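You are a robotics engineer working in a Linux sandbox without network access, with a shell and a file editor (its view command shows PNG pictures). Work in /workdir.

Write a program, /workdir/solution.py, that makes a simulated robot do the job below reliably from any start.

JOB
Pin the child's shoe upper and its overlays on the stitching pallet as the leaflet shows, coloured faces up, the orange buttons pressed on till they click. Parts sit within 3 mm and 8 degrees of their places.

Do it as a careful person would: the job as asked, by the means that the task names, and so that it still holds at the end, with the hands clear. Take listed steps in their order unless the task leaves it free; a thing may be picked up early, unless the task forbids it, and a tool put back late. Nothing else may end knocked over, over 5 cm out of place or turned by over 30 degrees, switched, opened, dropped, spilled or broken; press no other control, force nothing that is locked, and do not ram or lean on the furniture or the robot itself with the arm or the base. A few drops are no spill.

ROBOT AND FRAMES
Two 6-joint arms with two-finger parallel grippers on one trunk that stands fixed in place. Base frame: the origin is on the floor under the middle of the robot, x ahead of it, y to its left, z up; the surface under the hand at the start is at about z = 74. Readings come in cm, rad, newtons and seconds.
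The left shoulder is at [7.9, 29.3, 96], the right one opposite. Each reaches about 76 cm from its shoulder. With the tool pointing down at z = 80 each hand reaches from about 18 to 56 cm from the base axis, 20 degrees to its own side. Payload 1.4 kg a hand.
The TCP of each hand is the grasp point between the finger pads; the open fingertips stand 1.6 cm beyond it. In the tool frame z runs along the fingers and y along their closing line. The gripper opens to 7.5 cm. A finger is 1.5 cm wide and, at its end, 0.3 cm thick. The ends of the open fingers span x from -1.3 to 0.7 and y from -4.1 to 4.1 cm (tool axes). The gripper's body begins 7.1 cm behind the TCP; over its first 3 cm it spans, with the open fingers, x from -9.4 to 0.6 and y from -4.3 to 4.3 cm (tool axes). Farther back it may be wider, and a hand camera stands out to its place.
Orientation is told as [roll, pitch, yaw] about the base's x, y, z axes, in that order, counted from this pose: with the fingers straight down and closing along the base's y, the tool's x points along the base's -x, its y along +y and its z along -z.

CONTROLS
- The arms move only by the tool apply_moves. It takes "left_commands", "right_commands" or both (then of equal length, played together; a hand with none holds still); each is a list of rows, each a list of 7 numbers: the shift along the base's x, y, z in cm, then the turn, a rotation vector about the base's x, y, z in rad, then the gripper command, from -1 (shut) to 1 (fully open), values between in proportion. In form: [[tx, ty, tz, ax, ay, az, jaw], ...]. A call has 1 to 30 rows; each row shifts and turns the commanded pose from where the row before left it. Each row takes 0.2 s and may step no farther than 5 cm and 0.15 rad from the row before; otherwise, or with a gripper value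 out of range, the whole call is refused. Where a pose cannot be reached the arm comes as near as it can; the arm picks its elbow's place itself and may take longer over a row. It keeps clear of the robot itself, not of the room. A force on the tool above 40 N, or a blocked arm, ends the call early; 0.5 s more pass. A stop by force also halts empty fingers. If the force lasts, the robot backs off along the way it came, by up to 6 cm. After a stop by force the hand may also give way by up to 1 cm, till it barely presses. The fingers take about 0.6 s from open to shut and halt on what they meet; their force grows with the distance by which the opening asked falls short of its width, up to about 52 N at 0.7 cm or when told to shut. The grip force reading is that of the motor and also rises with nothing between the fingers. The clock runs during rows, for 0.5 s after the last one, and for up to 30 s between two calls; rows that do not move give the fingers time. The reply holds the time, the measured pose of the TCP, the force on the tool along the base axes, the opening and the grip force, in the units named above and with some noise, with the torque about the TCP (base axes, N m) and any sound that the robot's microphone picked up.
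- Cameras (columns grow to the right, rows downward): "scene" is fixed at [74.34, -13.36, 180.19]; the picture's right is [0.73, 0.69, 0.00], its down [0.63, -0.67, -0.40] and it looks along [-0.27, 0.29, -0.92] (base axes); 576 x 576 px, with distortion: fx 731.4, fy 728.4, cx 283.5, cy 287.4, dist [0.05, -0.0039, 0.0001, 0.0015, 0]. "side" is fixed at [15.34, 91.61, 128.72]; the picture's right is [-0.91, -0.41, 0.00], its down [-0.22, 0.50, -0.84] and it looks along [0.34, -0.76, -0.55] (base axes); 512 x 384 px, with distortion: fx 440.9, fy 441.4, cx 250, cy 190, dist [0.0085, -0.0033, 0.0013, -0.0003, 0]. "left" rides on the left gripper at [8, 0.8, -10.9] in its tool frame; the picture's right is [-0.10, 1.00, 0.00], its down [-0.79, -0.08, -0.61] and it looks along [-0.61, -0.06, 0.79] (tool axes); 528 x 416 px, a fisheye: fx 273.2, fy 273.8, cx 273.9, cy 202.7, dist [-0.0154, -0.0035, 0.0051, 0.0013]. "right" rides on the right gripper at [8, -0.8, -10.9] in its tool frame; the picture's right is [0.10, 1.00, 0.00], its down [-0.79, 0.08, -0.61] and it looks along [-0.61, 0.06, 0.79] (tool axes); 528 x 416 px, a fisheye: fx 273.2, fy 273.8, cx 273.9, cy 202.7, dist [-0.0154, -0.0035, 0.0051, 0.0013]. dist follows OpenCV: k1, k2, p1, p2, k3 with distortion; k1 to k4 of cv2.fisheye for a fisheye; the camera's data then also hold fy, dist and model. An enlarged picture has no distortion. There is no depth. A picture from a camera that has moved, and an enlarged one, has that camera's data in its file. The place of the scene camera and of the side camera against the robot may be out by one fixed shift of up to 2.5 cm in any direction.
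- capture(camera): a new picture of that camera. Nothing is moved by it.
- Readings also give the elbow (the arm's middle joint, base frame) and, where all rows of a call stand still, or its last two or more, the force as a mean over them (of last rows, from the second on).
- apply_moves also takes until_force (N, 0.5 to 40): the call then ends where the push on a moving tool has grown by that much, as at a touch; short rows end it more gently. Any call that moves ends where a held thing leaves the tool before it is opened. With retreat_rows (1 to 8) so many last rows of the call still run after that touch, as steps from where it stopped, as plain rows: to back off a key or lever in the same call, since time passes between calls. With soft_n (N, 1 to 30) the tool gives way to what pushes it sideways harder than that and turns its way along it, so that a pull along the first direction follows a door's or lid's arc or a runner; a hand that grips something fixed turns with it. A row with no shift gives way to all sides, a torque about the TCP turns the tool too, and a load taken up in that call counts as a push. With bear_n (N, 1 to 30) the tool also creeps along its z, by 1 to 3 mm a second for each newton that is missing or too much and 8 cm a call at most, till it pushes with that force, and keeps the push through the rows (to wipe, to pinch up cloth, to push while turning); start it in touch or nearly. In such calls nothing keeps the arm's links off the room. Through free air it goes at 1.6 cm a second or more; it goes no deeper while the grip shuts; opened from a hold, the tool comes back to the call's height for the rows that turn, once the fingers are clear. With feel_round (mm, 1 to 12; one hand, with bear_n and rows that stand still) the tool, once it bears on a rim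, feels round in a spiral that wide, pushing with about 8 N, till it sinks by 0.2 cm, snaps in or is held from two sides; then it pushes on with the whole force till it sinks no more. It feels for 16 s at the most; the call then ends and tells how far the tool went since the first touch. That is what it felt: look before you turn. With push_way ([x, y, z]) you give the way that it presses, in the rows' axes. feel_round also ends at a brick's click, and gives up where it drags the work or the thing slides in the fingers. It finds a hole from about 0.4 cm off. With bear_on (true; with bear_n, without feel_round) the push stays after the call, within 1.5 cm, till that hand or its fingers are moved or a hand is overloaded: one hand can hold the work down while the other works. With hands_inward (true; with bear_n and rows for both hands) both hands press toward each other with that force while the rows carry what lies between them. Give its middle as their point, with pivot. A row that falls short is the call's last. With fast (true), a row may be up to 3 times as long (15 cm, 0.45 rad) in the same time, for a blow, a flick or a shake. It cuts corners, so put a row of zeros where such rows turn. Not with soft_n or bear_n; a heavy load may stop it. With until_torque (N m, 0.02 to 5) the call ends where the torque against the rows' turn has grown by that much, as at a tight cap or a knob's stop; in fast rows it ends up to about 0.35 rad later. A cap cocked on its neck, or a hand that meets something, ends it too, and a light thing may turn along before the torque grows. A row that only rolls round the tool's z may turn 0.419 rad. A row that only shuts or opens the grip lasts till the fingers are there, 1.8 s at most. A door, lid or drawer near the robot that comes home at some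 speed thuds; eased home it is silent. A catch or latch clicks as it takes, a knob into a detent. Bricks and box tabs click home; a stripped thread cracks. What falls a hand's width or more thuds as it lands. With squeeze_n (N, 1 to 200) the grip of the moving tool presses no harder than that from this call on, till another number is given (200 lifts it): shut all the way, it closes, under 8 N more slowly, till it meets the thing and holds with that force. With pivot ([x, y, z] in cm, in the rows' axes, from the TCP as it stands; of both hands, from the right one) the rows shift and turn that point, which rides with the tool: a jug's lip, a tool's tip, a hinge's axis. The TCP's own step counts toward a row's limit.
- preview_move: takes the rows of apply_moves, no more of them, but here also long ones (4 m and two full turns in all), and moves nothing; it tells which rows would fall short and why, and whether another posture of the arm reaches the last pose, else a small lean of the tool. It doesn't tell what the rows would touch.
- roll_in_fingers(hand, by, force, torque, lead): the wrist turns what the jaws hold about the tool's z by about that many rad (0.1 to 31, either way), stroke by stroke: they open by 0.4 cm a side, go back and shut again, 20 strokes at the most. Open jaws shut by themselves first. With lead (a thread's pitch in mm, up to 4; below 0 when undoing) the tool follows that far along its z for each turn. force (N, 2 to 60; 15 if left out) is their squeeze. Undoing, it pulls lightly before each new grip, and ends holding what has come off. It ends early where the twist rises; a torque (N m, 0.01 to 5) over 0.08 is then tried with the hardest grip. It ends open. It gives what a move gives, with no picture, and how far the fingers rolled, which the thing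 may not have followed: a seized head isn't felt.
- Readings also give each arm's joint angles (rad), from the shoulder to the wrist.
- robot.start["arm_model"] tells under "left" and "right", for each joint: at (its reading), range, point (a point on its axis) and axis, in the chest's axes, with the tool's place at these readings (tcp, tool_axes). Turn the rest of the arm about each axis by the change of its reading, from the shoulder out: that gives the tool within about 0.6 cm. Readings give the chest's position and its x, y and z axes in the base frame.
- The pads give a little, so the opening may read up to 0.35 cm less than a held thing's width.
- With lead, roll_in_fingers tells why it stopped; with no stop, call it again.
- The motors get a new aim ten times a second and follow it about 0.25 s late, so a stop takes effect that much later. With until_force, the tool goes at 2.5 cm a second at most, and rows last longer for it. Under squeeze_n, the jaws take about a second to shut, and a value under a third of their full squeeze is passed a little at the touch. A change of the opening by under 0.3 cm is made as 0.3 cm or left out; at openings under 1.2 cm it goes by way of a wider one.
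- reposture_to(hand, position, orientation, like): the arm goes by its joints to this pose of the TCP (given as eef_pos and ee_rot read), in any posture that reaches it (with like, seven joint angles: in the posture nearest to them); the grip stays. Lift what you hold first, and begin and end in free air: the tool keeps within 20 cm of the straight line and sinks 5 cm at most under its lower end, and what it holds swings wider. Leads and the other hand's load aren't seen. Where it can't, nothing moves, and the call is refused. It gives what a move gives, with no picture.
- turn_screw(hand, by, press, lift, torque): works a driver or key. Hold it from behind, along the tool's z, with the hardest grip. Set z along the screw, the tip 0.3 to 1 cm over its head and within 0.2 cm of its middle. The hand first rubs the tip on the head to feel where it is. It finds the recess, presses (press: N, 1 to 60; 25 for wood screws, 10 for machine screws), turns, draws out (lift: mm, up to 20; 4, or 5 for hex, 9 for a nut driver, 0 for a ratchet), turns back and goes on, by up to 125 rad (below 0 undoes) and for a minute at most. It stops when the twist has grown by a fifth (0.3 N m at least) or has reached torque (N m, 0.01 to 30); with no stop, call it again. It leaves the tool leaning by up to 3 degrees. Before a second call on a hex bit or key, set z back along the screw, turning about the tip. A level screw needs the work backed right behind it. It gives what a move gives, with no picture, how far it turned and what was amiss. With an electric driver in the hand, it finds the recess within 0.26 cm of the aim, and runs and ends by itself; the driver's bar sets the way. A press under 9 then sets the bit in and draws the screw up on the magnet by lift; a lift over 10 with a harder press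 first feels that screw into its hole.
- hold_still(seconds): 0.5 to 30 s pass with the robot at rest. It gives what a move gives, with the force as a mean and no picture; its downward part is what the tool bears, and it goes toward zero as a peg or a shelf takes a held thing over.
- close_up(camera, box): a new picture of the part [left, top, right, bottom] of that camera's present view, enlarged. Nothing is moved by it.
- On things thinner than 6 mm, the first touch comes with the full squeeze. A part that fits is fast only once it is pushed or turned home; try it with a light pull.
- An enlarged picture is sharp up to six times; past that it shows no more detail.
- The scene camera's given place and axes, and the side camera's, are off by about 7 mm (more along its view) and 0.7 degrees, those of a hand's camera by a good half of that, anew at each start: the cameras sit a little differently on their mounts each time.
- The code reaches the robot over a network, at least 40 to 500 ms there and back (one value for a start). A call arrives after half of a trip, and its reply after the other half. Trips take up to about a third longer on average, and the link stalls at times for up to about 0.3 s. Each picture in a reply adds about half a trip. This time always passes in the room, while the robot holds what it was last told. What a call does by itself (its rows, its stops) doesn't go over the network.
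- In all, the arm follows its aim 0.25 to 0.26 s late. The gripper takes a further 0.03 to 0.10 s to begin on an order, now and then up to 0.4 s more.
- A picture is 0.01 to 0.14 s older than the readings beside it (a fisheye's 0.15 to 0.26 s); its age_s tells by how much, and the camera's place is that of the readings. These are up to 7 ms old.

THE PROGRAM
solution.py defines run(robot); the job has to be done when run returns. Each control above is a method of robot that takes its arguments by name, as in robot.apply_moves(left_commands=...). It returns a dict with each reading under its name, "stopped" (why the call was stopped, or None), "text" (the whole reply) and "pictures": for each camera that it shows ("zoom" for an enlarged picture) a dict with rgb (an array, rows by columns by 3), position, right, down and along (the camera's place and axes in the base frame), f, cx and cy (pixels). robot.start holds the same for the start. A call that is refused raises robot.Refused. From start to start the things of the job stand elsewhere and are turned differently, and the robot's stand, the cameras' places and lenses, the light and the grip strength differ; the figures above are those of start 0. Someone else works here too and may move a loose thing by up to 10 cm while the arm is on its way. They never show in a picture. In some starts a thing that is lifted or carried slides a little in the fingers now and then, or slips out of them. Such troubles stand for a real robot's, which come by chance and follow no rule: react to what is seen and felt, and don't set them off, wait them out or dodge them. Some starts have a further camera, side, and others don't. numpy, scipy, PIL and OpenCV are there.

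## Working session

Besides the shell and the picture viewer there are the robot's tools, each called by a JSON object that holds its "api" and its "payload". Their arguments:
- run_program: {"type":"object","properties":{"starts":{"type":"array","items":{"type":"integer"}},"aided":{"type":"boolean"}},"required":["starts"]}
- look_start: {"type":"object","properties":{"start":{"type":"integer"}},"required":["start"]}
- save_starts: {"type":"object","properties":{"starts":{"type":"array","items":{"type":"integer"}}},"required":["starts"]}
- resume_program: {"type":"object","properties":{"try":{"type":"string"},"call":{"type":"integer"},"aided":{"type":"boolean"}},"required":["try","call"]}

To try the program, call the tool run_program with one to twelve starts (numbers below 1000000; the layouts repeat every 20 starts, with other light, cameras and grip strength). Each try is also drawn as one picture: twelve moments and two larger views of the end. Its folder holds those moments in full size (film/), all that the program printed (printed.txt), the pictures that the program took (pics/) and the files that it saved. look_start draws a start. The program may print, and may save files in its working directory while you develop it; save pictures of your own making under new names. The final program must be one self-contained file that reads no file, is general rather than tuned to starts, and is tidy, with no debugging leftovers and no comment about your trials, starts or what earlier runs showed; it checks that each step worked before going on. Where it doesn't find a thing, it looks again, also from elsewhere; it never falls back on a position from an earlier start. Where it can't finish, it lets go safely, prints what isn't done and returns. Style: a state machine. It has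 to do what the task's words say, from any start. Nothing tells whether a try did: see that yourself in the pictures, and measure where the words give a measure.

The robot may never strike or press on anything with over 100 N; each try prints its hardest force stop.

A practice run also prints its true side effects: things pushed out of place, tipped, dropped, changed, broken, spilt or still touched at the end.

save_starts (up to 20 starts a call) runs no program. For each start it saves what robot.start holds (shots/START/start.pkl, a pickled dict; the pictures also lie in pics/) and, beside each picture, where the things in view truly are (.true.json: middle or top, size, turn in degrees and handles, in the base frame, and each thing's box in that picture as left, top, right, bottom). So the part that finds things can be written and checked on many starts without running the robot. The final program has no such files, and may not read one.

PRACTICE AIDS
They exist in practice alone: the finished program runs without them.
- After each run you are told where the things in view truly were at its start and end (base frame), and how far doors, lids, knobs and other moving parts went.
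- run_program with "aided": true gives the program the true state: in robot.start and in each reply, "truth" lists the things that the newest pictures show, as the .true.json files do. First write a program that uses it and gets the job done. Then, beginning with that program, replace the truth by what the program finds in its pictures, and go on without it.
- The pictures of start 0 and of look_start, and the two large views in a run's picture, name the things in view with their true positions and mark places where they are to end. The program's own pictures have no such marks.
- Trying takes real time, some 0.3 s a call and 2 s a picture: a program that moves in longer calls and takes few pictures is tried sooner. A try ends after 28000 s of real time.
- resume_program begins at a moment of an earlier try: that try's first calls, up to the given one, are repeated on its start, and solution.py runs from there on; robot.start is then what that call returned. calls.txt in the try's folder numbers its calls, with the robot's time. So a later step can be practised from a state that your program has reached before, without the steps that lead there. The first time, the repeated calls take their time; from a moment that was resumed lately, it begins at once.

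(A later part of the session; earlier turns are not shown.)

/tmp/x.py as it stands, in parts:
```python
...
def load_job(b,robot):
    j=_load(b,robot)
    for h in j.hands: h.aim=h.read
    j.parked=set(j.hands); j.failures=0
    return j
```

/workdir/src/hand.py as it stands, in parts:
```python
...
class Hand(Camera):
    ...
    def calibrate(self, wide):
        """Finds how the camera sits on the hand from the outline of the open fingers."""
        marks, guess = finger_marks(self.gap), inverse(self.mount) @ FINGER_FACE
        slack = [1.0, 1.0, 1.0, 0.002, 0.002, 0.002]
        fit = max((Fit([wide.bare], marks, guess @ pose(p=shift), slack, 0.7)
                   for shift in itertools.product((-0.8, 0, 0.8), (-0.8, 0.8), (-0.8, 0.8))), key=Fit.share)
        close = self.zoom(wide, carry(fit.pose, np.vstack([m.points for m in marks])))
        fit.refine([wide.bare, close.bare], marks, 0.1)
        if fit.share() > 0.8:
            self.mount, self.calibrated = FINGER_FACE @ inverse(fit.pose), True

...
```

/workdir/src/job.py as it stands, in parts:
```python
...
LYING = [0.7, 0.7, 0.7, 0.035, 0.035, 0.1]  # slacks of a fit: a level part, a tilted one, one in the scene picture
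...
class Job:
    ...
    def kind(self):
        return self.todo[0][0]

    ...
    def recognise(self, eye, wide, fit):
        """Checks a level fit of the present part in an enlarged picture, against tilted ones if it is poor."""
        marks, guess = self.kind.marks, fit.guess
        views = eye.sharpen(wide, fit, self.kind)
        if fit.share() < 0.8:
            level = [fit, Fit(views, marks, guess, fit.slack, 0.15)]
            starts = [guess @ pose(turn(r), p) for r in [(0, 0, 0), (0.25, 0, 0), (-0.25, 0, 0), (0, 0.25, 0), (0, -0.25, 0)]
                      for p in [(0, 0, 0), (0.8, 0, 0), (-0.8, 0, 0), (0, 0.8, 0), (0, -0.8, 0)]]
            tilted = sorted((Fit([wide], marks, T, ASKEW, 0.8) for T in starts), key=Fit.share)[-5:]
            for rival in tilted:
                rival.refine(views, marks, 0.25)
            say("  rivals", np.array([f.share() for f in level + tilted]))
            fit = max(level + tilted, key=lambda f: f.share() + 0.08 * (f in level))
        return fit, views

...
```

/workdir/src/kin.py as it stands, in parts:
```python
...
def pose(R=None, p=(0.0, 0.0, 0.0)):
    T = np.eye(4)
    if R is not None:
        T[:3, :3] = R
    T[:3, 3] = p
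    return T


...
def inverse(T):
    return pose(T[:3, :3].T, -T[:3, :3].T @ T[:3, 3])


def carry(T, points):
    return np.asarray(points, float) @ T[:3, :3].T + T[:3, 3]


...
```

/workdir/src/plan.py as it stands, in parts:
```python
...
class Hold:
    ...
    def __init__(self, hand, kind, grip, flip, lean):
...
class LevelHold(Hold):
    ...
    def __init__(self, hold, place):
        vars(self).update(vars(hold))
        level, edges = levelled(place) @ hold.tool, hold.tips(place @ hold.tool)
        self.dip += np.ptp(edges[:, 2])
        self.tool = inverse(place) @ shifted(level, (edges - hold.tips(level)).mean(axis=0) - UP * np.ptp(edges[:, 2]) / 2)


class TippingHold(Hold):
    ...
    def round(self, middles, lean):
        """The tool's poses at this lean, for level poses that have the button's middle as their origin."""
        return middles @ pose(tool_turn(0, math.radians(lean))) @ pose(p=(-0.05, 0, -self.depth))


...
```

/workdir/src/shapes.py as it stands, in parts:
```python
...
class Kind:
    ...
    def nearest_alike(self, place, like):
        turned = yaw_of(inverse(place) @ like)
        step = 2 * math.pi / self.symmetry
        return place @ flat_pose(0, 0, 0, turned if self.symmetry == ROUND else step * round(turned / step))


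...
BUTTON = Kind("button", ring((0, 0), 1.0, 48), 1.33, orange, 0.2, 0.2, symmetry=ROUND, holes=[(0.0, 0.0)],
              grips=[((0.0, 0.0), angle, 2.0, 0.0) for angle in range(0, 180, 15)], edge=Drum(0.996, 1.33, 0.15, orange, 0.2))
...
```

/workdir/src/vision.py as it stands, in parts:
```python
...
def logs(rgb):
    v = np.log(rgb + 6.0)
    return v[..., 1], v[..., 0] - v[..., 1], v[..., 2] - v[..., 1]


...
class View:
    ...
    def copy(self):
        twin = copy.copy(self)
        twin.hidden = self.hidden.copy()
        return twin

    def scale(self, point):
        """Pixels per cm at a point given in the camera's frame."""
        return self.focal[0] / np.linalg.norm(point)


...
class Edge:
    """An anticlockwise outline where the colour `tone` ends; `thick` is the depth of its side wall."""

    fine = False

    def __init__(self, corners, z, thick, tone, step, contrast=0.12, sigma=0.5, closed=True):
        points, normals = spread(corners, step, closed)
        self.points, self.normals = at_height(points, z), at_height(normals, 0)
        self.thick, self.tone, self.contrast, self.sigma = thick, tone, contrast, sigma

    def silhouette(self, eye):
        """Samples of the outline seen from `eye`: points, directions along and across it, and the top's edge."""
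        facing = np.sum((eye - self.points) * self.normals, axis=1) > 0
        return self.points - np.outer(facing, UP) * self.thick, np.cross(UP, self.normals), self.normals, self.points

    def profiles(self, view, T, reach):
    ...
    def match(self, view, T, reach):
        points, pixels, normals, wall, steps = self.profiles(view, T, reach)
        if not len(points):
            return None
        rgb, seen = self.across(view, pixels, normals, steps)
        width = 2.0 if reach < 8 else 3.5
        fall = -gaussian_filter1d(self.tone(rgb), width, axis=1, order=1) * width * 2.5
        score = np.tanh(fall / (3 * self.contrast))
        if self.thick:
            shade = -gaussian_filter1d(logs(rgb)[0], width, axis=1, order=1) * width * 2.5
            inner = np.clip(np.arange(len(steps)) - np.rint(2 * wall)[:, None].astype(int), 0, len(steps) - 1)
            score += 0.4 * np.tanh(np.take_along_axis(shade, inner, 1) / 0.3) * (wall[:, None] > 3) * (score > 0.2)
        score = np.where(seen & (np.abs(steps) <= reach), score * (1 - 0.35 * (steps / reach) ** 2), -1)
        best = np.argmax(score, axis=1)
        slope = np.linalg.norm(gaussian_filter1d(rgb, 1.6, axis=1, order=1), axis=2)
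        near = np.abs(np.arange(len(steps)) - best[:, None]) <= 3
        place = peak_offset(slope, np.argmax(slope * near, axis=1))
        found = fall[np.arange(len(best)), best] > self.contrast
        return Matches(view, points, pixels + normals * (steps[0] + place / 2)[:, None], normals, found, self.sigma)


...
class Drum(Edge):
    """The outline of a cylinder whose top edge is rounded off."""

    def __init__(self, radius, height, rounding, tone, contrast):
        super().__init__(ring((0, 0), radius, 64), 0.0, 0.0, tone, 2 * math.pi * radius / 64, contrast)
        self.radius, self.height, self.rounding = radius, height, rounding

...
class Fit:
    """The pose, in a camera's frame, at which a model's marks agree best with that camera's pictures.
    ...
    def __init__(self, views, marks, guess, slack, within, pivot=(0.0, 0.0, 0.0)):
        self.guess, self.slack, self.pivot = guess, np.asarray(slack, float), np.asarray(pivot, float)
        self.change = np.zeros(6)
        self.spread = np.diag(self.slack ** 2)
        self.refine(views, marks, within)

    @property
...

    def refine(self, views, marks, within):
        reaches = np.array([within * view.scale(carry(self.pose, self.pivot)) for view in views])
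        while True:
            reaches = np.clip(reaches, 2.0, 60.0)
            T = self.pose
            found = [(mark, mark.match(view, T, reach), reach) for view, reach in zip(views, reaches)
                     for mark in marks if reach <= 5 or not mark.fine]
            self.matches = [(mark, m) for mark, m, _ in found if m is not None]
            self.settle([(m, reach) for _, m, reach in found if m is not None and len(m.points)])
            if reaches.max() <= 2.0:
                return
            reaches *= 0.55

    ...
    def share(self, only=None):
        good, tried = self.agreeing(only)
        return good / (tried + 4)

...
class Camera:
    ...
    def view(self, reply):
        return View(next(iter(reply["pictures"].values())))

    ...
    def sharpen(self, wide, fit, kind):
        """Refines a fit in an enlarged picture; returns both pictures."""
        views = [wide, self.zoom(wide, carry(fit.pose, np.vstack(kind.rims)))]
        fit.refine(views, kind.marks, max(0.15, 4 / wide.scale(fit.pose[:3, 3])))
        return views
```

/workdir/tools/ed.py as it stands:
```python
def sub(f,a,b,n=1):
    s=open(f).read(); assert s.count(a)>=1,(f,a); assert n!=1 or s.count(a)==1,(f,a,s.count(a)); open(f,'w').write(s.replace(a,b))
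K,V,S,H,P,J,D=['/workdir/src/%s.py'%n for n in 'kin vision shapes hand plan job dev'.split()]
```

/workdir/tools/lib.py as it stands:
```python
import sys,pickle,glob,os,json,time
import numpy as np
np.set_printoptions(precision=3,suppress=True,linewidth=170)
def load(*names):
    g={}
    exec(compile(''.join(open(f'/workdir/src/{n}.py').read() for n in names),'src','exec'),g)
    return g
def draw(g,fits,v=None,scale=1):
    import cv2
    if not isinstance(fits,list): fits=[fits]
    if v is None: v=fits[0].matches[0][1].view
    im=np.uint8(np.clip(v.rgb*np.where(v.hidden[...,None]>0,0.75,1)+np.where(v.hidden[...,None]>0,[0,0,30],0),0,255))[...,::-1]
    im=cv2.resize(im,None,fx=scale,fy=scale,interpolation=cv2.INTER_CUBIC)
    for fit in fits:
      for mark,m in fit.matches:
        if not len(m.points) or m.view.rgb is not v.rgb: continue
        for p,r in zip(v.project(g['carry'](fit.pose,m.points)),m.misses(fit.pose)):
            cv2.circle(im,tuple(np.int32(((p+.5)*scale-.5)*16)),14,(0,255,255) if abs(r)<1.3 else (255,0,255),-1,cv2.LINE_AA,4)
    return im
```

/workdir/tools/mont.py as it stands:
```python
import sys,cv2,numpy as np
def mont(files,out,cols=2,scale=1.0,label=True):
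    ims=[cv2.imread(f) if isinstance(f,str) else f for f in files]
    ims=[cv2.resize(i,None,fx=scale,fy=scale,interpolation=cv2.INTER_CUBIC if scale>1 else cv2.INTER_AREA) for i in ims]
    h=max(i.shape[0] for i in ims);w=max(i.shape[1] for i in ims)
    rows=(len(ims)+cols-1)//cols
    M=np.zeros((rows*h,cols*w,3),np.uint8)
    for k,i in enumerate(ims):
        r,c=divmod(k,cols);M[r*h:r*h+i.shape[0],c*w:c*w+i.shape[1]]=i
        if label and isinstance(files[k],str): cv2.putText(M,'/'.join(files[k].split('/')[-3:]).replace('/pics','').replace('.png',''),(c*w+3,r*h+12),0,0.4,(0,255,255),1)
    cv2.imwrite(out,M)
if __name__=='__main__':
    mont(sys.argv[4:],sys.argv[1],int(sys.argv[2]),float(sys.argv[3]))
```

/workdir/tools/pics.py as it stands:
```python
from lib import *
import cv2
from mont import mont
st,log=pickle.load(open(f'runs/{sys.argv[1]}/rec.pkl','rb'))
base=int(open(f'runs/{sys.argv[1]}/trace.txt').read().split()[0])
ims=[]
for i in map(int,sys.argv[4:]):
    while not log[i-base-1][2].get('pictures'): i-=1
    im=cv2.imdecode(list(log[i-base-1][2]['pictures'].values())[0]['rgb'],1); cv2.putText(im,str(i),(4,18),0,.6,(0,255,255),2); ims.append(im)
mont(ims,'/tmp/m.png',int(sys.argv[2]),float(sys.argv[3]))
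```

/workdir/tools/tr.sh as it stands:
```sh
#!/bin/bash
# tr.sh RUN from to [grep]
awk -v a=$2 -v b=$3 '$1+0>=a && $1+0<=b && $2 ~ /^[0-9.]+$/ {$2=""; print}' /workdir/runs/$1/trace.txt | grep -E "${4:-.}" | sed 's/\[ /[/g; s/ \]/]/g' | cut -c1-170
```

```bash
cd /workdir; bash tools/tr.sh 023_start316 1680 2145 "move|grip|gap|overh|pressed|eased|force|lower|check|put_back|STOP|release" | cut -c1-100 | awk 'NR<=62'; bash tools/tr.sh 023_start316 1745 1790 "part|miss|pallet" | cut -c1-140
```

```text
1680  move button left lean 36 width 2.0 cost 7.5 [47.07 30.99] -> [56.21 3.5] True
1689  part [47.22 31.32 75.08] tilt [1. -0.6] moved [0.09 -0.12 0.01] [(127, 168)]
1693  part [47.19 31.36 75.1] tilt [1.1 -0.5] moved [-0.03 0.04 0.01] [(130, 168)]
1695  at grip [0.2 -0.18 -0.08] [-1.0, 0.2, 1.4]
1696  gap 1.88 width 2.0
1698  part [47.47 30.93 74.97] tilt [-1.8 -1.6] moved [0.29 -0.47 -0.05] [(68, 104)]
1698  overhang -0.36
1703  part [46.78 31.3 77.25] tilt [1.6 -0.8] moved [-0.27 0.45 0.19] [(74, 101)]
1707  part [57.63 -0.13 78.25] tilt [1.8 -8.] moved [1.64 -3.38 -1.71] [(82, 147)]
1714  part [56.58 3.48 77.83] tilt [0.3 -0.1] moved [0.04 -0.08 -0.02] [(89, 148)]
1725  part [56.19 3.6 78.05] tilt [1.2 0.1] moved [-0.09 0.1 0.03] [(91, 147)]
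1742  part [56.49 3.06 78.01] tilt [1.6 0.3] moved [0.14 -0.37 -0.11] [(86, 146)]
1754  part [56.29 3.51 77.98] tilt [-0.3 -1.3] moved [0. 0.01 -0.01] [(84, 148)]
1756  lower
1758  force [0.3, 0.1, 1.2]
1760  part [56.43 3.53 77.11] tilt [0.5 0.2] moved [-0.01 0.02 0.02] [(87, 146)]
1766  pressed 0.7 [54.11 8.14 77.72] [-1.3, 0.7, 0.0] False
1768  pressed 1.4 [54.33 8.08 77.44] [-2.1, 0.4, 1.9] False
1771  pressed 2.0999999999999996 [54.3 7.96 77.42] [-3.8, 0.6, 4.5] False
1773  pressed 2.8 [54.29 7.91 77.38] [-4.0, 1.5, 7.1] False
1775  pressed 3.5 [54.35 7.77 77.23] [-5.8, 2.8, 9.5] False
1777  pressed 4.2 [55.1 7.41 77.09] [-4.7, 2.8, 8.1] False
1779  pressed 4.9 [55.44 7.18 77.07] [-4.6, 2.9, 10.1] False
1782  eased [53.93 8.14 77.82] [1.2, -0.4, -1.3]
1782  check_press
1784  part [54.66 6.67 77.15] tilt [3.4 -4.4] moved [-1.46 3.02 0.99] [(86, 113)]
1790  part [54.48 7.1 78.9] tilt [2.8 -5.] moved [-0.08 0.18 0.05] [(87, 113)]
1796  part [56.02 3.86 78.09] tilt [0.2 1.1] moved [-0.18 0.35 0.07] [(82, 110)]
1804  part [56.29 3.59 77.9] tilt [0. 0.] moved [0.01 -0.01 -0.] [(81, 110)]
1806  lower
1808  force [-1.9, 0.3, 1.7]
1810  part [56.58 3.18 77.58] tilt [-0.3 0.1] moved [0.1 -0.23 -0.04] [(85, 113)]
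1817  part [56.13 3.81 79.14] tilt [0.2 -0.3] moved [-0.12 0.28 0.05] [(74, 110)]
1825  part [56.25 3.66 77.93] tilt [0.5 0.1] moved [-0. -0.02 -0.] [(81, 110)]
1833  part [56.31 3.72 78.09] tilt [-0.1 -0.] moved [0. -0. -0.] [(82, 110)]
1840  part [56.32 3.65 77.96] tilt [0.1 0.] moved [0.02 -0.05 -0.01] [(82, 111)]
1842  lower
1844  force [-2.5, 0.7, 2.0]
1846  part [56.67 3.31 77.56] tilt [-0.5 -0.3] moved [0.13 -0.24 -0.05] [(87, 113)]
1852  part [56.1 3.82 79.2] tilt [0.3 0.2] moved [-0.15 0.3 0.06] [(75, 110)]
1858  part [56.3 3.47 78.54] tilt [-0.1 -0.1] moved [-0. 0.01 -0.] [(82, 110)]
1864  part [56.37 3.44 78.02] tilt [0.1 0.2] moved [0.01 -0.03 -0.01] [(81, 110)]
1866  lower
1869  force [-1.8, -0.1, 2.0]
1871  part [56.54 3.32 77.64] tilt [-0.5 0.4] moved [0.01 -0.02 -0.] [(81, 111)]
1877  part [56.14 3.63 78.92] tilt [0.7 0.] moved [-0.01 0.03 0.] [(78, 110)]
1885  part [56.38 3.54 77.84] tilt [0.1 0.1] moved [0.02 -0.05 -0.01] [(81, 111)]
1891  part [56.51 3.61 77.8] tilt [-0. -0.3] moved [0.02 -0.03 -0.01] [(83, 111)]
1893  lower
1896  force [-0.1, -0.6, 1.5]
1898  part [56.76 3.37 77.63] tilt [-0.4 0.] moved [0.06 -0.13 -0.03] [(84, 112)]
1904  part [56.13 3.93 78.99] tilt [-0.5 -1.3] moved [-0.2 0.37 0.06] [(74, 111)]
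1912  part [56.37 3.22 77.99] tilt [0.8 1.] moved [0.15 -0.24 -0.03] [(82, 111)]
1924  part [56.17 3.51 78.] tilt [0.1 -0.] moved [0.01 -0.02 -0.01] [(82, 111)]
1926  lower
1929  force [-1.8, -0.6, 2.9]
1931  part [56.39 3.51 77.59] tilt [-0.7 0.4] moved [-0.02 0.04 0.01] [(83, 111)]
1936  put_back
1944  part [36.69 -9.41 78.13] tilt [1. -1.] moved [0.35 -0.35 -0.1] [(93, 117)]
1963  move button left lean 36 width 2.0 cost 7.4 [35.98 -7.69] -> [56.23 3.5] True
1972  part [36.14 -8.53 75.6] tilt [-0.1 -0.7] moved [-0.07 -0.11 -0.01] [(163, 168)]
1977  at grip [-0. 0.21 -0.14] [-0.7, 1.5, 0.7]
1754  part [56.29 3.51 77.98] tilt [-0.3 -1.3] moved [0. 0.01 -0.01] [(84, 148)]
1756  pallet [51.78 11.37 74.97] [(115, 116), (22, 40), (74, 110)] doubt 0.008 True
1756  miss [0.06 0.02] mean [0.06 0.02] z 1.66 1.66
1756  miss [0.06 0.02] mean [0.06 0.02] z 1.66 1.66
1760  part [56.43 3.53 77.11] tilt [0.5 0.2] moved [-0.01 0.02 0.02] [(87, 146)]
1762  pallet [51.81 11.33 75.04] [(92, 100), (19, 38), (64, 102)] doubt 0.009 True
1762  miss [0.03 0.11] mean [0.03 0.11] z 0.74 0.74
1784  part [54.66 6.67 77.15] tilt [3.4 -4.4] moved [-1.46 3.02 0.99] [(86, 113)]
1786  pallet [51.76 11.16 74.98] [(84, 109), (15, 34), (67, 111)] doubt 0.009 True
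1786  miss [-3.35 -1.75] mean [-3.35 -1.75] z 0.85 0.85
1790  part [54.48 7.1 78.9] tilt [2.8 -5.] moved [-0.08 0.18 0.05] [(87, 113)]
```

```bash
cd /workdir; C=4 S=0.7 W=part python3 tools/replay.py 023_start316 1703 1707 1760 1810 | cut -c1-150; bash tools/tr.sh 023_start316 1963 2145 "move|grip|gap|overh|pressed|eased|force|lower|check|put_back|STOP|release|miss" | grep -v "part" | cut -c1-100 | uniq | head -50
```

```text
1703 2765.9   rivals [0.71 0.71 0.71 0.71 0.71 0.71 0.71]
1703 2765.9  part [46.78 31.3  77.25] tilt [ 1.6 -0.8] moved [-0.27  0.45  0.19] [(75, 101)]
1703 2765.9 bring
diverged at 1706 capture apply_moves
1963  move button left lean 36 width 2.0 cost 7.4 [35.98 -7.69] -> [56.23 3.5] True
1977  at grip [-0. 0.21 -0.14] [-0.7, 1.5, 0.7]
1978  gap 1.91 width 2.0
1980  overhang -0.20
1991  miss [1.83 0.97] mean [1.83 0.97] z 2.14 2.14
1998  miss [0.07 0.17] mean [0.07 0.17] z 1.76 1.76
2004  miss [-0.02 0.] mean [-0.02 0.] z 1.54 1.54
2004  lower
2004  miss [-0.02 0.] mean [-0.02 0.] z 1.54 1.54
2006  force [0.9, 0.2, 0.8]
2010  miss [0.05 0.14] mean [0.05 0.14] z 1.05 1.05
2013  pressed 0.7 [54.75 6.78 77.84] [-0.7, -0.1, 0.7] False
2015  pressed 1.4 [54.84 6.8 77.4] [-2.6, 0.4, 0.5] False
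2017  pressed 2.0999999999999996 [54.88 6.73 77.35] [-5.1, 2.0, 4.2] False
2019  pressed 2.8 [54.89 6.64 77.32] [-4.6, 2.7, 6.8] False
2021  pressed 3.5 [54.9 6.6 77.23] [-7.6, 3.1, 8.7] False
2023  pressed 4.2 [54.99 6.43 77.15] [-9.4, 4.2, 12.2] False
2025  pressed 4.9 [55.01 6.44 77.1] [-8.7, 4.4, 13.3] False
2028  eased [54.65 6.96 77.68] [0.3, -0.3, 0.0]
2028  check_press
2032  miss [-0.63 -0.27] mean [-0.63 -0.27] z 0.11 0.11
2039  miss [-0.99 -0.47] mean [-0.99 -0.47] z 1.95 1.95
2049  miss [0.49 0.06] mean [0.49 0.06] z 1.7 1.7
2055  miss [0. -0.09] mean [0. -0.09] z 1.73 1.73
2055  lower
2055  miss [0. -0.09] mean [0. -0.09] z 1.73 1.73
2057  force [-1.8, -0.3, 0.8]
2061  miss [-0.03 -0.15] mean [-0.03 -0.15] z 0.66 0.66
2064  pressed 0.7 [54.76 6.67 77.27] [-1.3, 0.1, 0.3] False
2066  pressed 1.4 [54.74 6.62 77.19] [-2.2, 0.8, 3.9] False
2069  pressed 2.0999999999999996 [54.73 6.55 77.17] [-2.5, 1.8, 6.3] False
2072  pressed 2.8 [54.96 6.3 77.05] [-7.2, 2.5, 7.1] False
2074  pressed 3.5 [54.98 6.3 77.] [-6.9, 3.8, 10.2] False
2077  pressed 4.2 [55.01 6.3 76.94] [-9.6, 6.0, 13.9] False
2079  pressed 4.9 [55.02 6.29 76.89] [-12.9, 7.5, 15.2] False
2082  eased [54.63 6.56 77.29] [2.5, 0.6, -1.5]
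2082  check_press
2086  miss [-1.21 -0.63] mean [-1.21 -0.63] z 0.35 0.35
2093  miss [-1.35 -0.85] mean [-1.35 -0.85] z 1.9 1.9
2121  put_back
2145  move button left lean 40 width 2.0 cost 7.1 [65.91 23.95] -> [35.44 25.24] False
```

View /tmp/m.png

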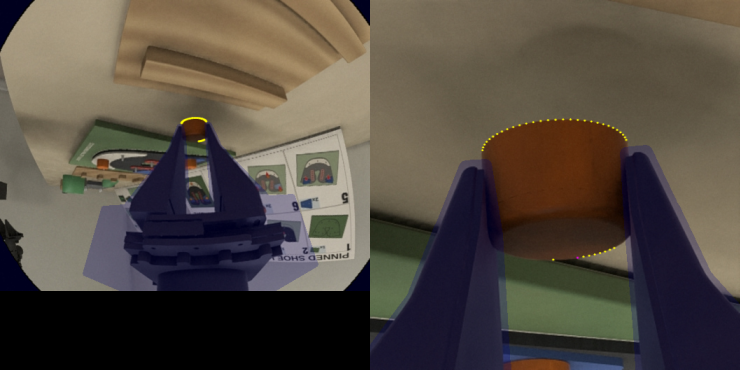

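```bash
cd /workdir; bash tools/tr.sh 023_start316 1963 2090 "part|rivals|align|pallet" | cut -c1-130 | head -40; python3 tools/pics.py 023_start316 4 0.8 1707 1980 1989 2002 2008 2030 2053 2059
```

```text
1972  part [36.14 -8.53 75.6] tilt [-0.1 -0.7] moved [-0.07 -0.11 -0.01] [(163, 168)]
1980  part [36.29 -8.48 75.66] tilt [0.2 -0.1] moved [0.03 0.07 0.09] [(86, 94)]
1985  part [35.99 -8.14 77.87] tilt [0.6 -1.1] moved [-0.01 0.02 0.01] [(89, 94)]
1987  align
1989  rivals [0.53 0.51 0.51 0.51 0.51 0.54 0.43]
1989  part [57.24 1.68 78.61] tilt [2.9 -4.9] moved [1. -2.1 -1.08] [(71, 131)]
1991  pallet [51.76 11.43 75.17] [(105, 105), (20, 30), (65, 90)] doubt 0.008 True
1996  rivals [0.52 0.52 0.47 0.51 0.44 0.46 0.53]
1996  part [56.53 3.42 77.96] tilt [-0.8 -1.1] moved [0.07 -0.1 -0.04] [(72, 134)]
1998  pallet [51.9 11.3 74.86] [(110, 110), (23, 36), (71, 99)] doubt 0.007 True
2002  rivals [0.53 0.54 0.56 0.56 0.5 0.53 0.52]
2002  part [56.31 3.53 77.89] tilt [0.6 0.2] moved [-0.02 0.01 0.01] [(73, 132)]
2004  pallet [51.8 11.29 75.02] [(111, 111), (25, 36), (66, 94)] doubt 0.007 True
2008  rivals [0.55 0.54 0.55 0.55 0.57 0.56 0.56]
2008  part [56.42 3.48 77.37] tilt [-0.2 -0.7] moved [0.05 -0.07 -0.03] [(77, 137)]
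2010  pallet [51.81 11.34 74.99] [(107, 108), (22, 36), (61, 91)] doubt 0.008 True
2030  rivals [0.75 0.74 0.74 0.73 0.78 0.75 0.78]
2030  part [56.14 3.91 76.47] tilt [4.6 -4.2] moved [-0.13 0.21 0.13] [(96, 124)]
2032  pallet [51.83 11.16 75.05] [(99, 100), (19, 34), (65, 93)] doubt 0.009 True
2035  align
2037  rivals [0.72 0.74 0.73 0.72 0.72 0.72 0.73]
2037  part [55.91 4.42 78.24] tilt [4.1 -4.4] moved [-0.13 0.29 0.11] [(87, 114)]
2039  pallet [51.8 11.32 74.97] [(107, 107), (26, 34), (74, 98)] doubt 0.007 True
2047  rivals [0.69 0.68 0.69 0.7 0.67 0.69 0.68]
2047  part [56.43 3.22 78.01] tilt [0.6 0.] moved [0.14 -0.31 -0.08] [(85, 119)]
2049  pallet [51.89 11.49 74.97] [(124, 127), (26, 42), (69, 95)] doubt 0.008 True
2053  rivals [0.64 0.65 0.65 0.65 0.64 0.65 0.64]
2053  part [56.24 3.6 78.06] tilt [-0.5 0.2] moved [-0.03 0.09 0.02] [(79, 118)]
2055  pallet [51.84 11.36 74.99] [(124, 130), (25, 40), (67, 97)] doubt 0.008 True
2059  rivals [0.72 0.7 0.71 0.74 0.75 0.75 0.72]
2059  part [56.16 3.58 76.99] tilt [0.2 -0.4] moved [0.01 -0.02 -0.01] [(90, 121)]
2061  pallet [51.82 11.32 75.] [(63, 101), (17, 38), (60, 87)] doubt 0.009 True
2084  part [55.68 4.49 76.73] tilt [2.1 -2.] moved [-0.48 1.01 0.29] [(89, 107)]
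2086  pallet [51.76 11.09 75.06] [(64, 105), (16, 32), (55, 90)] doubt 0.009 True
2089  align
```

View /tmp/m.png

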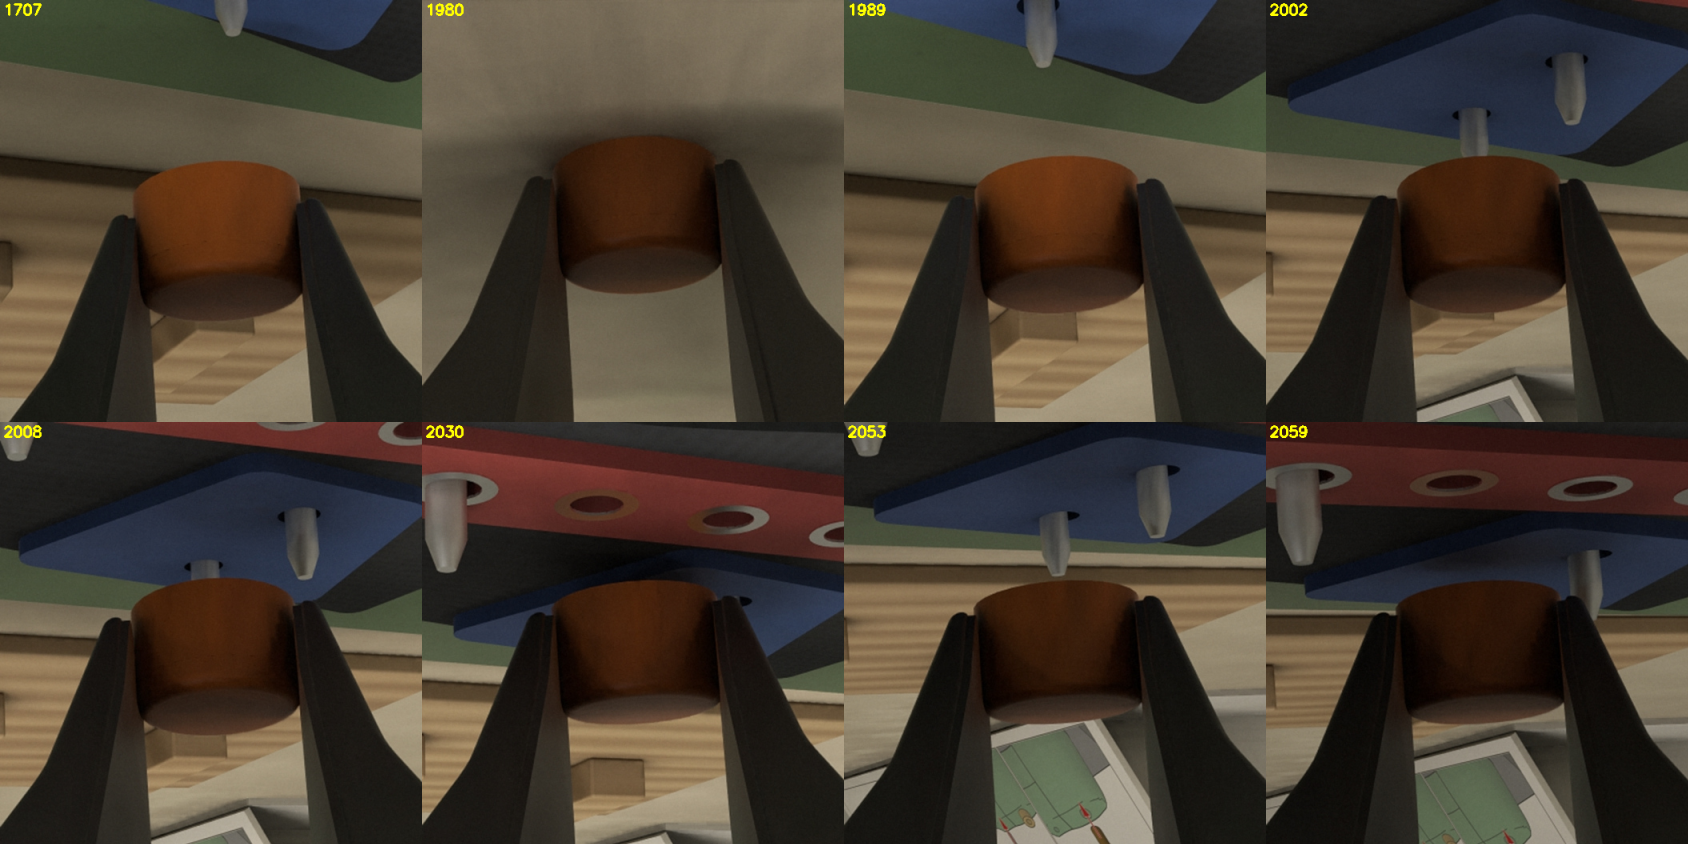

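```bash
cd /workdir; python3 - <<'E'
import sys; sys.path.append('tools')
from ed import *
sub(V,'''    """An anticlockwise outline where the colour `tone` ends; `thick` is the depth of its side wall."""

    fine = False
''','''    """An anticlockwise outline where the colour `tone` ends; `thick` is the depth of its side wall.

    A step in brightness counts as well, with the weight `stark`.
    """

    fine, stark = False, 0.0
''')
sub(V,'''        fall = -gaussian_filter1d(self.tone(rgb), width, axis=1, order=1) * width * 2.5
        score = np.tanh(fall / (3 * self.contrast))
        if self.thick:
            shade = -gaussian_filter1d(logs(rgb)[0], width, axis=1, order=1) * width * 2.5
''','''        fall, shade = (-gaussian_filter1d(c, width, axis=1, order=1) * width * 2.5 for c in (self.tone(rgb), logs(rgb)[0]))
        if self.stark:
            fall = np.maximum(fall, self.stark * np.abs(shade))
        score = np.tanh(fall / (3 * self.contrast))
        if self.thick:
''')
sub(V,'''    def __init__(self, radius, height, rounding, tone, contrast):''','''    def __init__(self, radius, height, rounding, tone, contrast, stark=0.0):''')
sub(V,'''        self.radius, self.height, self.rounding = radius, height, rounding''','''        self.radius, self.height, self.rounding, self.stark = radius, height, rounding, stark''')
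sub(V,'''        self.guess, self.slack, self.pivot = guess, np.asarray(slack, float), np.asarray(pivot, float)
        self.change = np.zeros(6)
        self.spread = np.diag(self.slack ** 2)
        self.refine(views, marks, within)
''','''        self.marks, self.guess, self.slack, self.pivot = marks, guess, np.asarray(slack, float), np.asarray(pivot, float)
        self.change = np.zeros(6)
        self.spread = np.diag(self.slack ** 2)
        self.refine(views, within)
''')
sub(V,"def refine(self, views, marks, within):","def refine(self, views, within):")
sub(V,"for mark in marks if reach <= 5","for mark in self.marks if reach <= 5")
sub(V,"fit.refine(views, kind.marks, max(","fit.refine(views, max(")
sub(H,"fit.refine([wide.bare, close.bare], marks, 0.1)","fit.refine([wide.bare, close.bare], 0.1)")
sub(J,"marks, guess = self.kind.marks, fit.guess","marks, guess = fit.marks, fit.guess")
sub(J,"rival.refine(views, marks, 0.25)","rival.refine(views, 0.25)")
E
grep -n "refine(" src/{vision,shapes,hand,plan,job}.py
cat > tools/held.py <<'E'
from lib import *
import cv2
g=load('kin','vision','shapes','hand','plan','job','dev'); globals().update({k:v for k,v in g.items() if k not in('load','run')})
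g['say']=lambda *a,**k:None
un=lambda r: dict(r,pictures={k:dict(p,rgb=cv2.imdecode(p['rgb'],1)[...,::-1].copy()) for k,p in r['pictures'].items()})
class R: start={}
def variants(views,guess,marks,pen):
    wide=views[0]
    fit=Fit([wide],marks,guess,LYING,0.5); fit.refine(views,max(0.15,4/wide.scale(fit.pose[:3,3])))
    if fit.share()<0.8 or (pen and np.linalg.norm(fit.change[:3])>0.5):
        rival=Fit(views,marks,guess,LYING,0.15)
        fit=max([fit,rival],key=lambda f:f.share()-pen*np.linalg.norm(f.change[:3]))
    return fit
VAR={'old':(BUTTON.marks,0),'pen':(BUTTON.marks,0.1)}
for s in (0.5,0.8): VAR['s%.1f'%s]=([Drum(0.996,1.33,0.15,orange,0.2,s)],0.1)
tot={k:[] for k in VAR}
for run in sys.argv[1:]:
    st,log=pickle.load(open(f'runs/{run}/rec.pkl','rb')); states=pickle.load(open(f'runs/{run}/states.pkl','rb'))
    for k,(n,name,blob) in enumerate(states):
        if name!='lift': continue
        job=load_job(blob,R)
        if job.kind is not BUTTON or job.seat is None: continue
        end=next((m for m,nm,_ in states[k:] if nm in('lower','let_go','put_back')),None)
        if end is None: continue
        hand=job.hand; pairs=[i for i in range(n-2,end) if log[i][0]=='capture' and log[i+1][0]=='close_up'][:7]
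        if len(pairs)<4: continue
        V=[[hand.view(un(log[i+d][2])) for d in (0,1)] for i in pairs]
        line='%s %d l%d'%(run[-3:],n,job.hold.lean)
        for key,(marks,pen) in VAR.items():
            guess=inverse(hand.mount)@job.held; d=[];sh=[]
            for views in V:
                fit=variants(views,guess,marks,pen)
                if fit.share()>=0.5: guess=BUTTON.nearest_alike(fit.pose,guess)
                d.append(np.linalg.norm(carry(guess,BUTTON.holes)[0])); sh.append(fit.share())
            d=np.array(d); tot[key].append(d[1:].std()); line+=' | %s %.2f sd %.2f sh %.2f'%(key,np.median(d[2:]),d[1:].std(),min(sh))
        print(line,flush=True)
print({k:(np.median(v).round(3),np.mean(v).round(3)) for k,v in tot.items()})
E
PYTHONPATH=$PYTHONPATH:tools timeout 550 python3 tools/held.py 023_start316 018_start216 018_start217 018_start219 018_start232 018_start214 018_start215 018_start213 018_start237 020_start242
```

```text
src/vision.py:342:        self.refine(views, within)
src/vision.py:352:    def refine(self, views, within):
src/vision.py:497:        fit.refine(views, max(0.15, 4 / wide.scale(fit.pose[:3, 3])))
src/hand.py:208:        fit.refine([wide.bare, close.bare], 0.1)
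src/job.py:98:                rival.refine(views, 0.25)
316 1452 l10 | old 15.78 sd 0.00 sh 0.95 | pen 15.78 sd 0.00 sh 0.95 | s0.5 15.78 sd 0.00 sh 0.95 | s0.8 15.78 sd 0.00 sh 0.95
316 1548 l28 | old 15.74 sd 0.04 sh 0.91 | pen 15.74 sd 0.04 sh 0.91 | s0.5 15.73 sd 0.04 sh 0.92 | s0.8 15.73 sd 0.04 sh 0.90
316 1698 l36 | old 19.44 sd 1.48 sh 0.53 | pen 15.47 sd 0.02 sh 0.54 | s0.5 15.49 sd 0.01 sh 0.65 | s0.8 15.49 sd 0.02 sh 0.65
316 1980 l36 | old 18.20 sd 1.04 sh 0.51 | pen 15.69 sd 0.06 sh 0.51 | s0.5 15.80 sd 0.03 sh 0.80 | s0.8 15.85 sd 0.02 sh 0.90
216 428 l10 | old 14.34 sd 0.00 sh 0.91 | pen 14.34 sd 0.00 sh 0.91 | s0.5 14.34 sd 0.00 sh 0.91 | s0.8 14.34 sd 0.00 sh 0.93
216 491 l28 | old 14.53 sd 0.03 sh 0.56 | pen 14.53 sd 0.03 sh 0.56 | s0.5 14.55 sd 0.04 sh 0.83 | s0.8 14.57 sd 0.05 sh 0.84
216 551 l36 | old 14.69 sd 0.01 sh 0.47 | pen 14.69 sd 0.01 sh 0.47 | s0.5 14.75 sd 0.03 sh 0.56 | s0.8 14.74 sd 0.01 sh 0.67
216 678 l36 | old 14.65 sd 0.10 sh 0.54 | pen 14.65 sd 0.10 sh 0.54 | s0.5 14.56 sd 0.01 sh 0.60 | s0.8 14.57 sd 0.02 sh 0.75
217 508 l20 | old 16.20 sd 0.02 sh 0.94 | pen 16.20 sd 0.02 sh 0.94 | s0.5 16.20 sd 0.02 sh 0.94 | s0.8 16.20 sd 0.02 sh 0.94
217 572 l28 | old 16.13 sd 0.05 sh 0.90 | pen 16.13 sd 0.05 sh 0.90 | s0.5 16.13 sd 0.05 sh 0.93 | s0.8 16.13 sd 0.05 sh 0.93
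217 968 l41 | old 15.86 sd 0.00 sh 0.79 | pen 15.86 sd 0.00 sh 0.79 | s0.5 15.88 sd 0.00 sh 0.80 | s0.8 15.87 sd 0.01 sh 0.88
219 524 l10 | old 14.87 sd 0.00 sh 0.93 | pen 14.87 sd 0.00 sh 0.93 | s0.5 14.87 sd 0.00 sh 0.93 | s0.8 14.87 sd 0.00 sh 0.93
219 579 l28 | old 14.84 sd 0.01 sh 0.87 | pen 14.84 sd 0.01 sh 0.87 | s0.5 14.85 sd 0.01 sh 0.91 | s0.8 14.85 sd 0.01 sh 0.91
219 641 l28 | old 14.76 sd 0.02 sh 0.73 | pen 14.76 sd 0.02 sh 0.73 | s0.5 14.77 sd 0.02 sh 0.73 | s0.8 14.77 sd 0.02 sh 0.78
232 507 l10 | old 15.16 sd 0.00 sh 0.95 | pen 15.16 sd 0.00 sh 0.95 | s0.5 15.16 sd 0.00 sh 0.95 | s0.8 15.16 sd 0.00 sh 0.95
232 575 l20 | old 14.80 sd 0.00 sh 0.90 | pen 14.80 sd 0.00 sh 0.90 | s0.5 14.80 sd 0.00 sh 0.95 | s0.8 14.80 sd 0.00 sh 0.95
232 639 l28 | old 15.29 sd 0.04 sh 0.90 | pen 15.29 sd 0.04 sh 0.90 | s0.5 15.29 sd 0.04 sh 0.90 | s0.8 15.29 sd 0.04 sh 0.90
214 459 l10 | old 14.96 sd 0.00 sh 0.92 | pen 14.96 sd 0.00 sh 0.92 | s0.5 14.96 sd 0.00 sh 0.92 | s0.8 14.96 sd 0.00 sh 0.92
214 562 l10 | old 15.08 sd 0.02 sh 0.92 | pen 15.08 sd 0.02 sh 0.92 | s0.5 15.08 sd 0.02 sh 0.92 | s0.8 15.08 sd 0.02 sh 0.92
214 640 l20 | old 15.14 sd 0.00 sh 0.87 | pen 15.14 sd 0.00 sh 0.87 | s0.5 15.14 sd 0.01 sh 0.88 | s0.8 15.14 sd 0.01 sh 0.90
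215 436 l10 | old 16.01 sd 0.00 sh 0.90 | pen 16.01 sd 0.00 sh 0.90 | s0.5 16.01 sd 0.00 sh 0.90 | s0.8 16.01 sd 0.00 sh 0.90
215 496 l20 | old 15.91 sd 0.03 sh 0.91 | pen 15.91 sd 0.03 sh 0.91 | s0.5 15.91 sd 0.03 sh 0.91 | s0.8 15.91 sd 0.03 sh 0.91
215 562 l28 | old 15.84 sd 0.02 sh 0.75 | pen 15.84 sd 0.02 sh 0.75 | s0.5 15.84 sd 0.02 sh 0.81 | s0.8 15.84 sd 0.02 sh 0.90
213 514 l20 | old 14.79 sd 0.01 sh 0.94 | pen 14.79 sd 0.01 sh 0.94 | s0.5 14.80 sd 0.01 sh 0.94 | s0.8 14.80 sd 0.01 sh 0.95
213 579 l28 | old 14.78 sd 0.03 sh 0.89 | pen 14.78 sd 0.03 sh 0.89 | s0.5 14.79 sd 0.03 sh 0.91 | s0.8 14.80 sd 0.15 sh 0.77
213 646 l28 | old 16.02 sd 0.08 sh 0.69 | pen 16.02 sd 0.08 sh 0.69 | s0.5 16.05 sd 0.09 sh 0.70 | s0.8 16.05 sd 0.03 sh 0.77
237 480 l20 | old 15.19 sd 0.01 sh 0.92 | pen 15.19 sd 0.01 sh 0.92 | s0.5 15.19 sd 0.01 sh 0.92 | s0.8 15.19 sd 0.01 sh 0.93
237 588 l28 | old 15.42 sd 0.04 sh 0.92 | pen 15.42 sd 0.04 sh 0.92 | s0.5 15.42 sd 0.04 sh 0.92 | s0.8 15.42 sd 0.04 sh 0.92
237 784 l36 | old 16.29 sd 0.02 sh 0.80 | pen 16.29 sd 0.02 sh 0.80 | s0.5 16.29 sd 0.02 sh 0.80 | s0.8 16.29 sd 0.02 sh 0.80
242 548 l10 | old 15.38 sd 0.00 sh 0.94 | pen 15.38 sd 0.00 sh 0.94 | s0.5 15.38 sd 0.00 sh 0.94 | s0.8 15.38 sd 0.00 sh 0.94
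242 638 l10 | old 15.15 sd 0.01 sh 0.89 | pen 15.15 sd 0.01 sh 0.89 | s0.5 15.15 sd 0.01 sh 0.89 | s0.8 15.15 sd 0.01 sh 0.89
242 729 l20 | old 15.01 sd 0.01 sh 0.93 | pen 15.01 sd 0.01 sh 0.93 | s0.5 15.01 sd 0.01 sh 0.93 | s0.8 15.01 sd 0.01 sh 0.93
{'old': (np.float64(0.014), np.float64(0.099)), 'pen': (np.float64(0.014), np.float64(0.022)), 's0.5': (np.float64(0.013), np.float64(0.02)), 's0.8': (np.float64(0.015), np.float64(0.021))}
```

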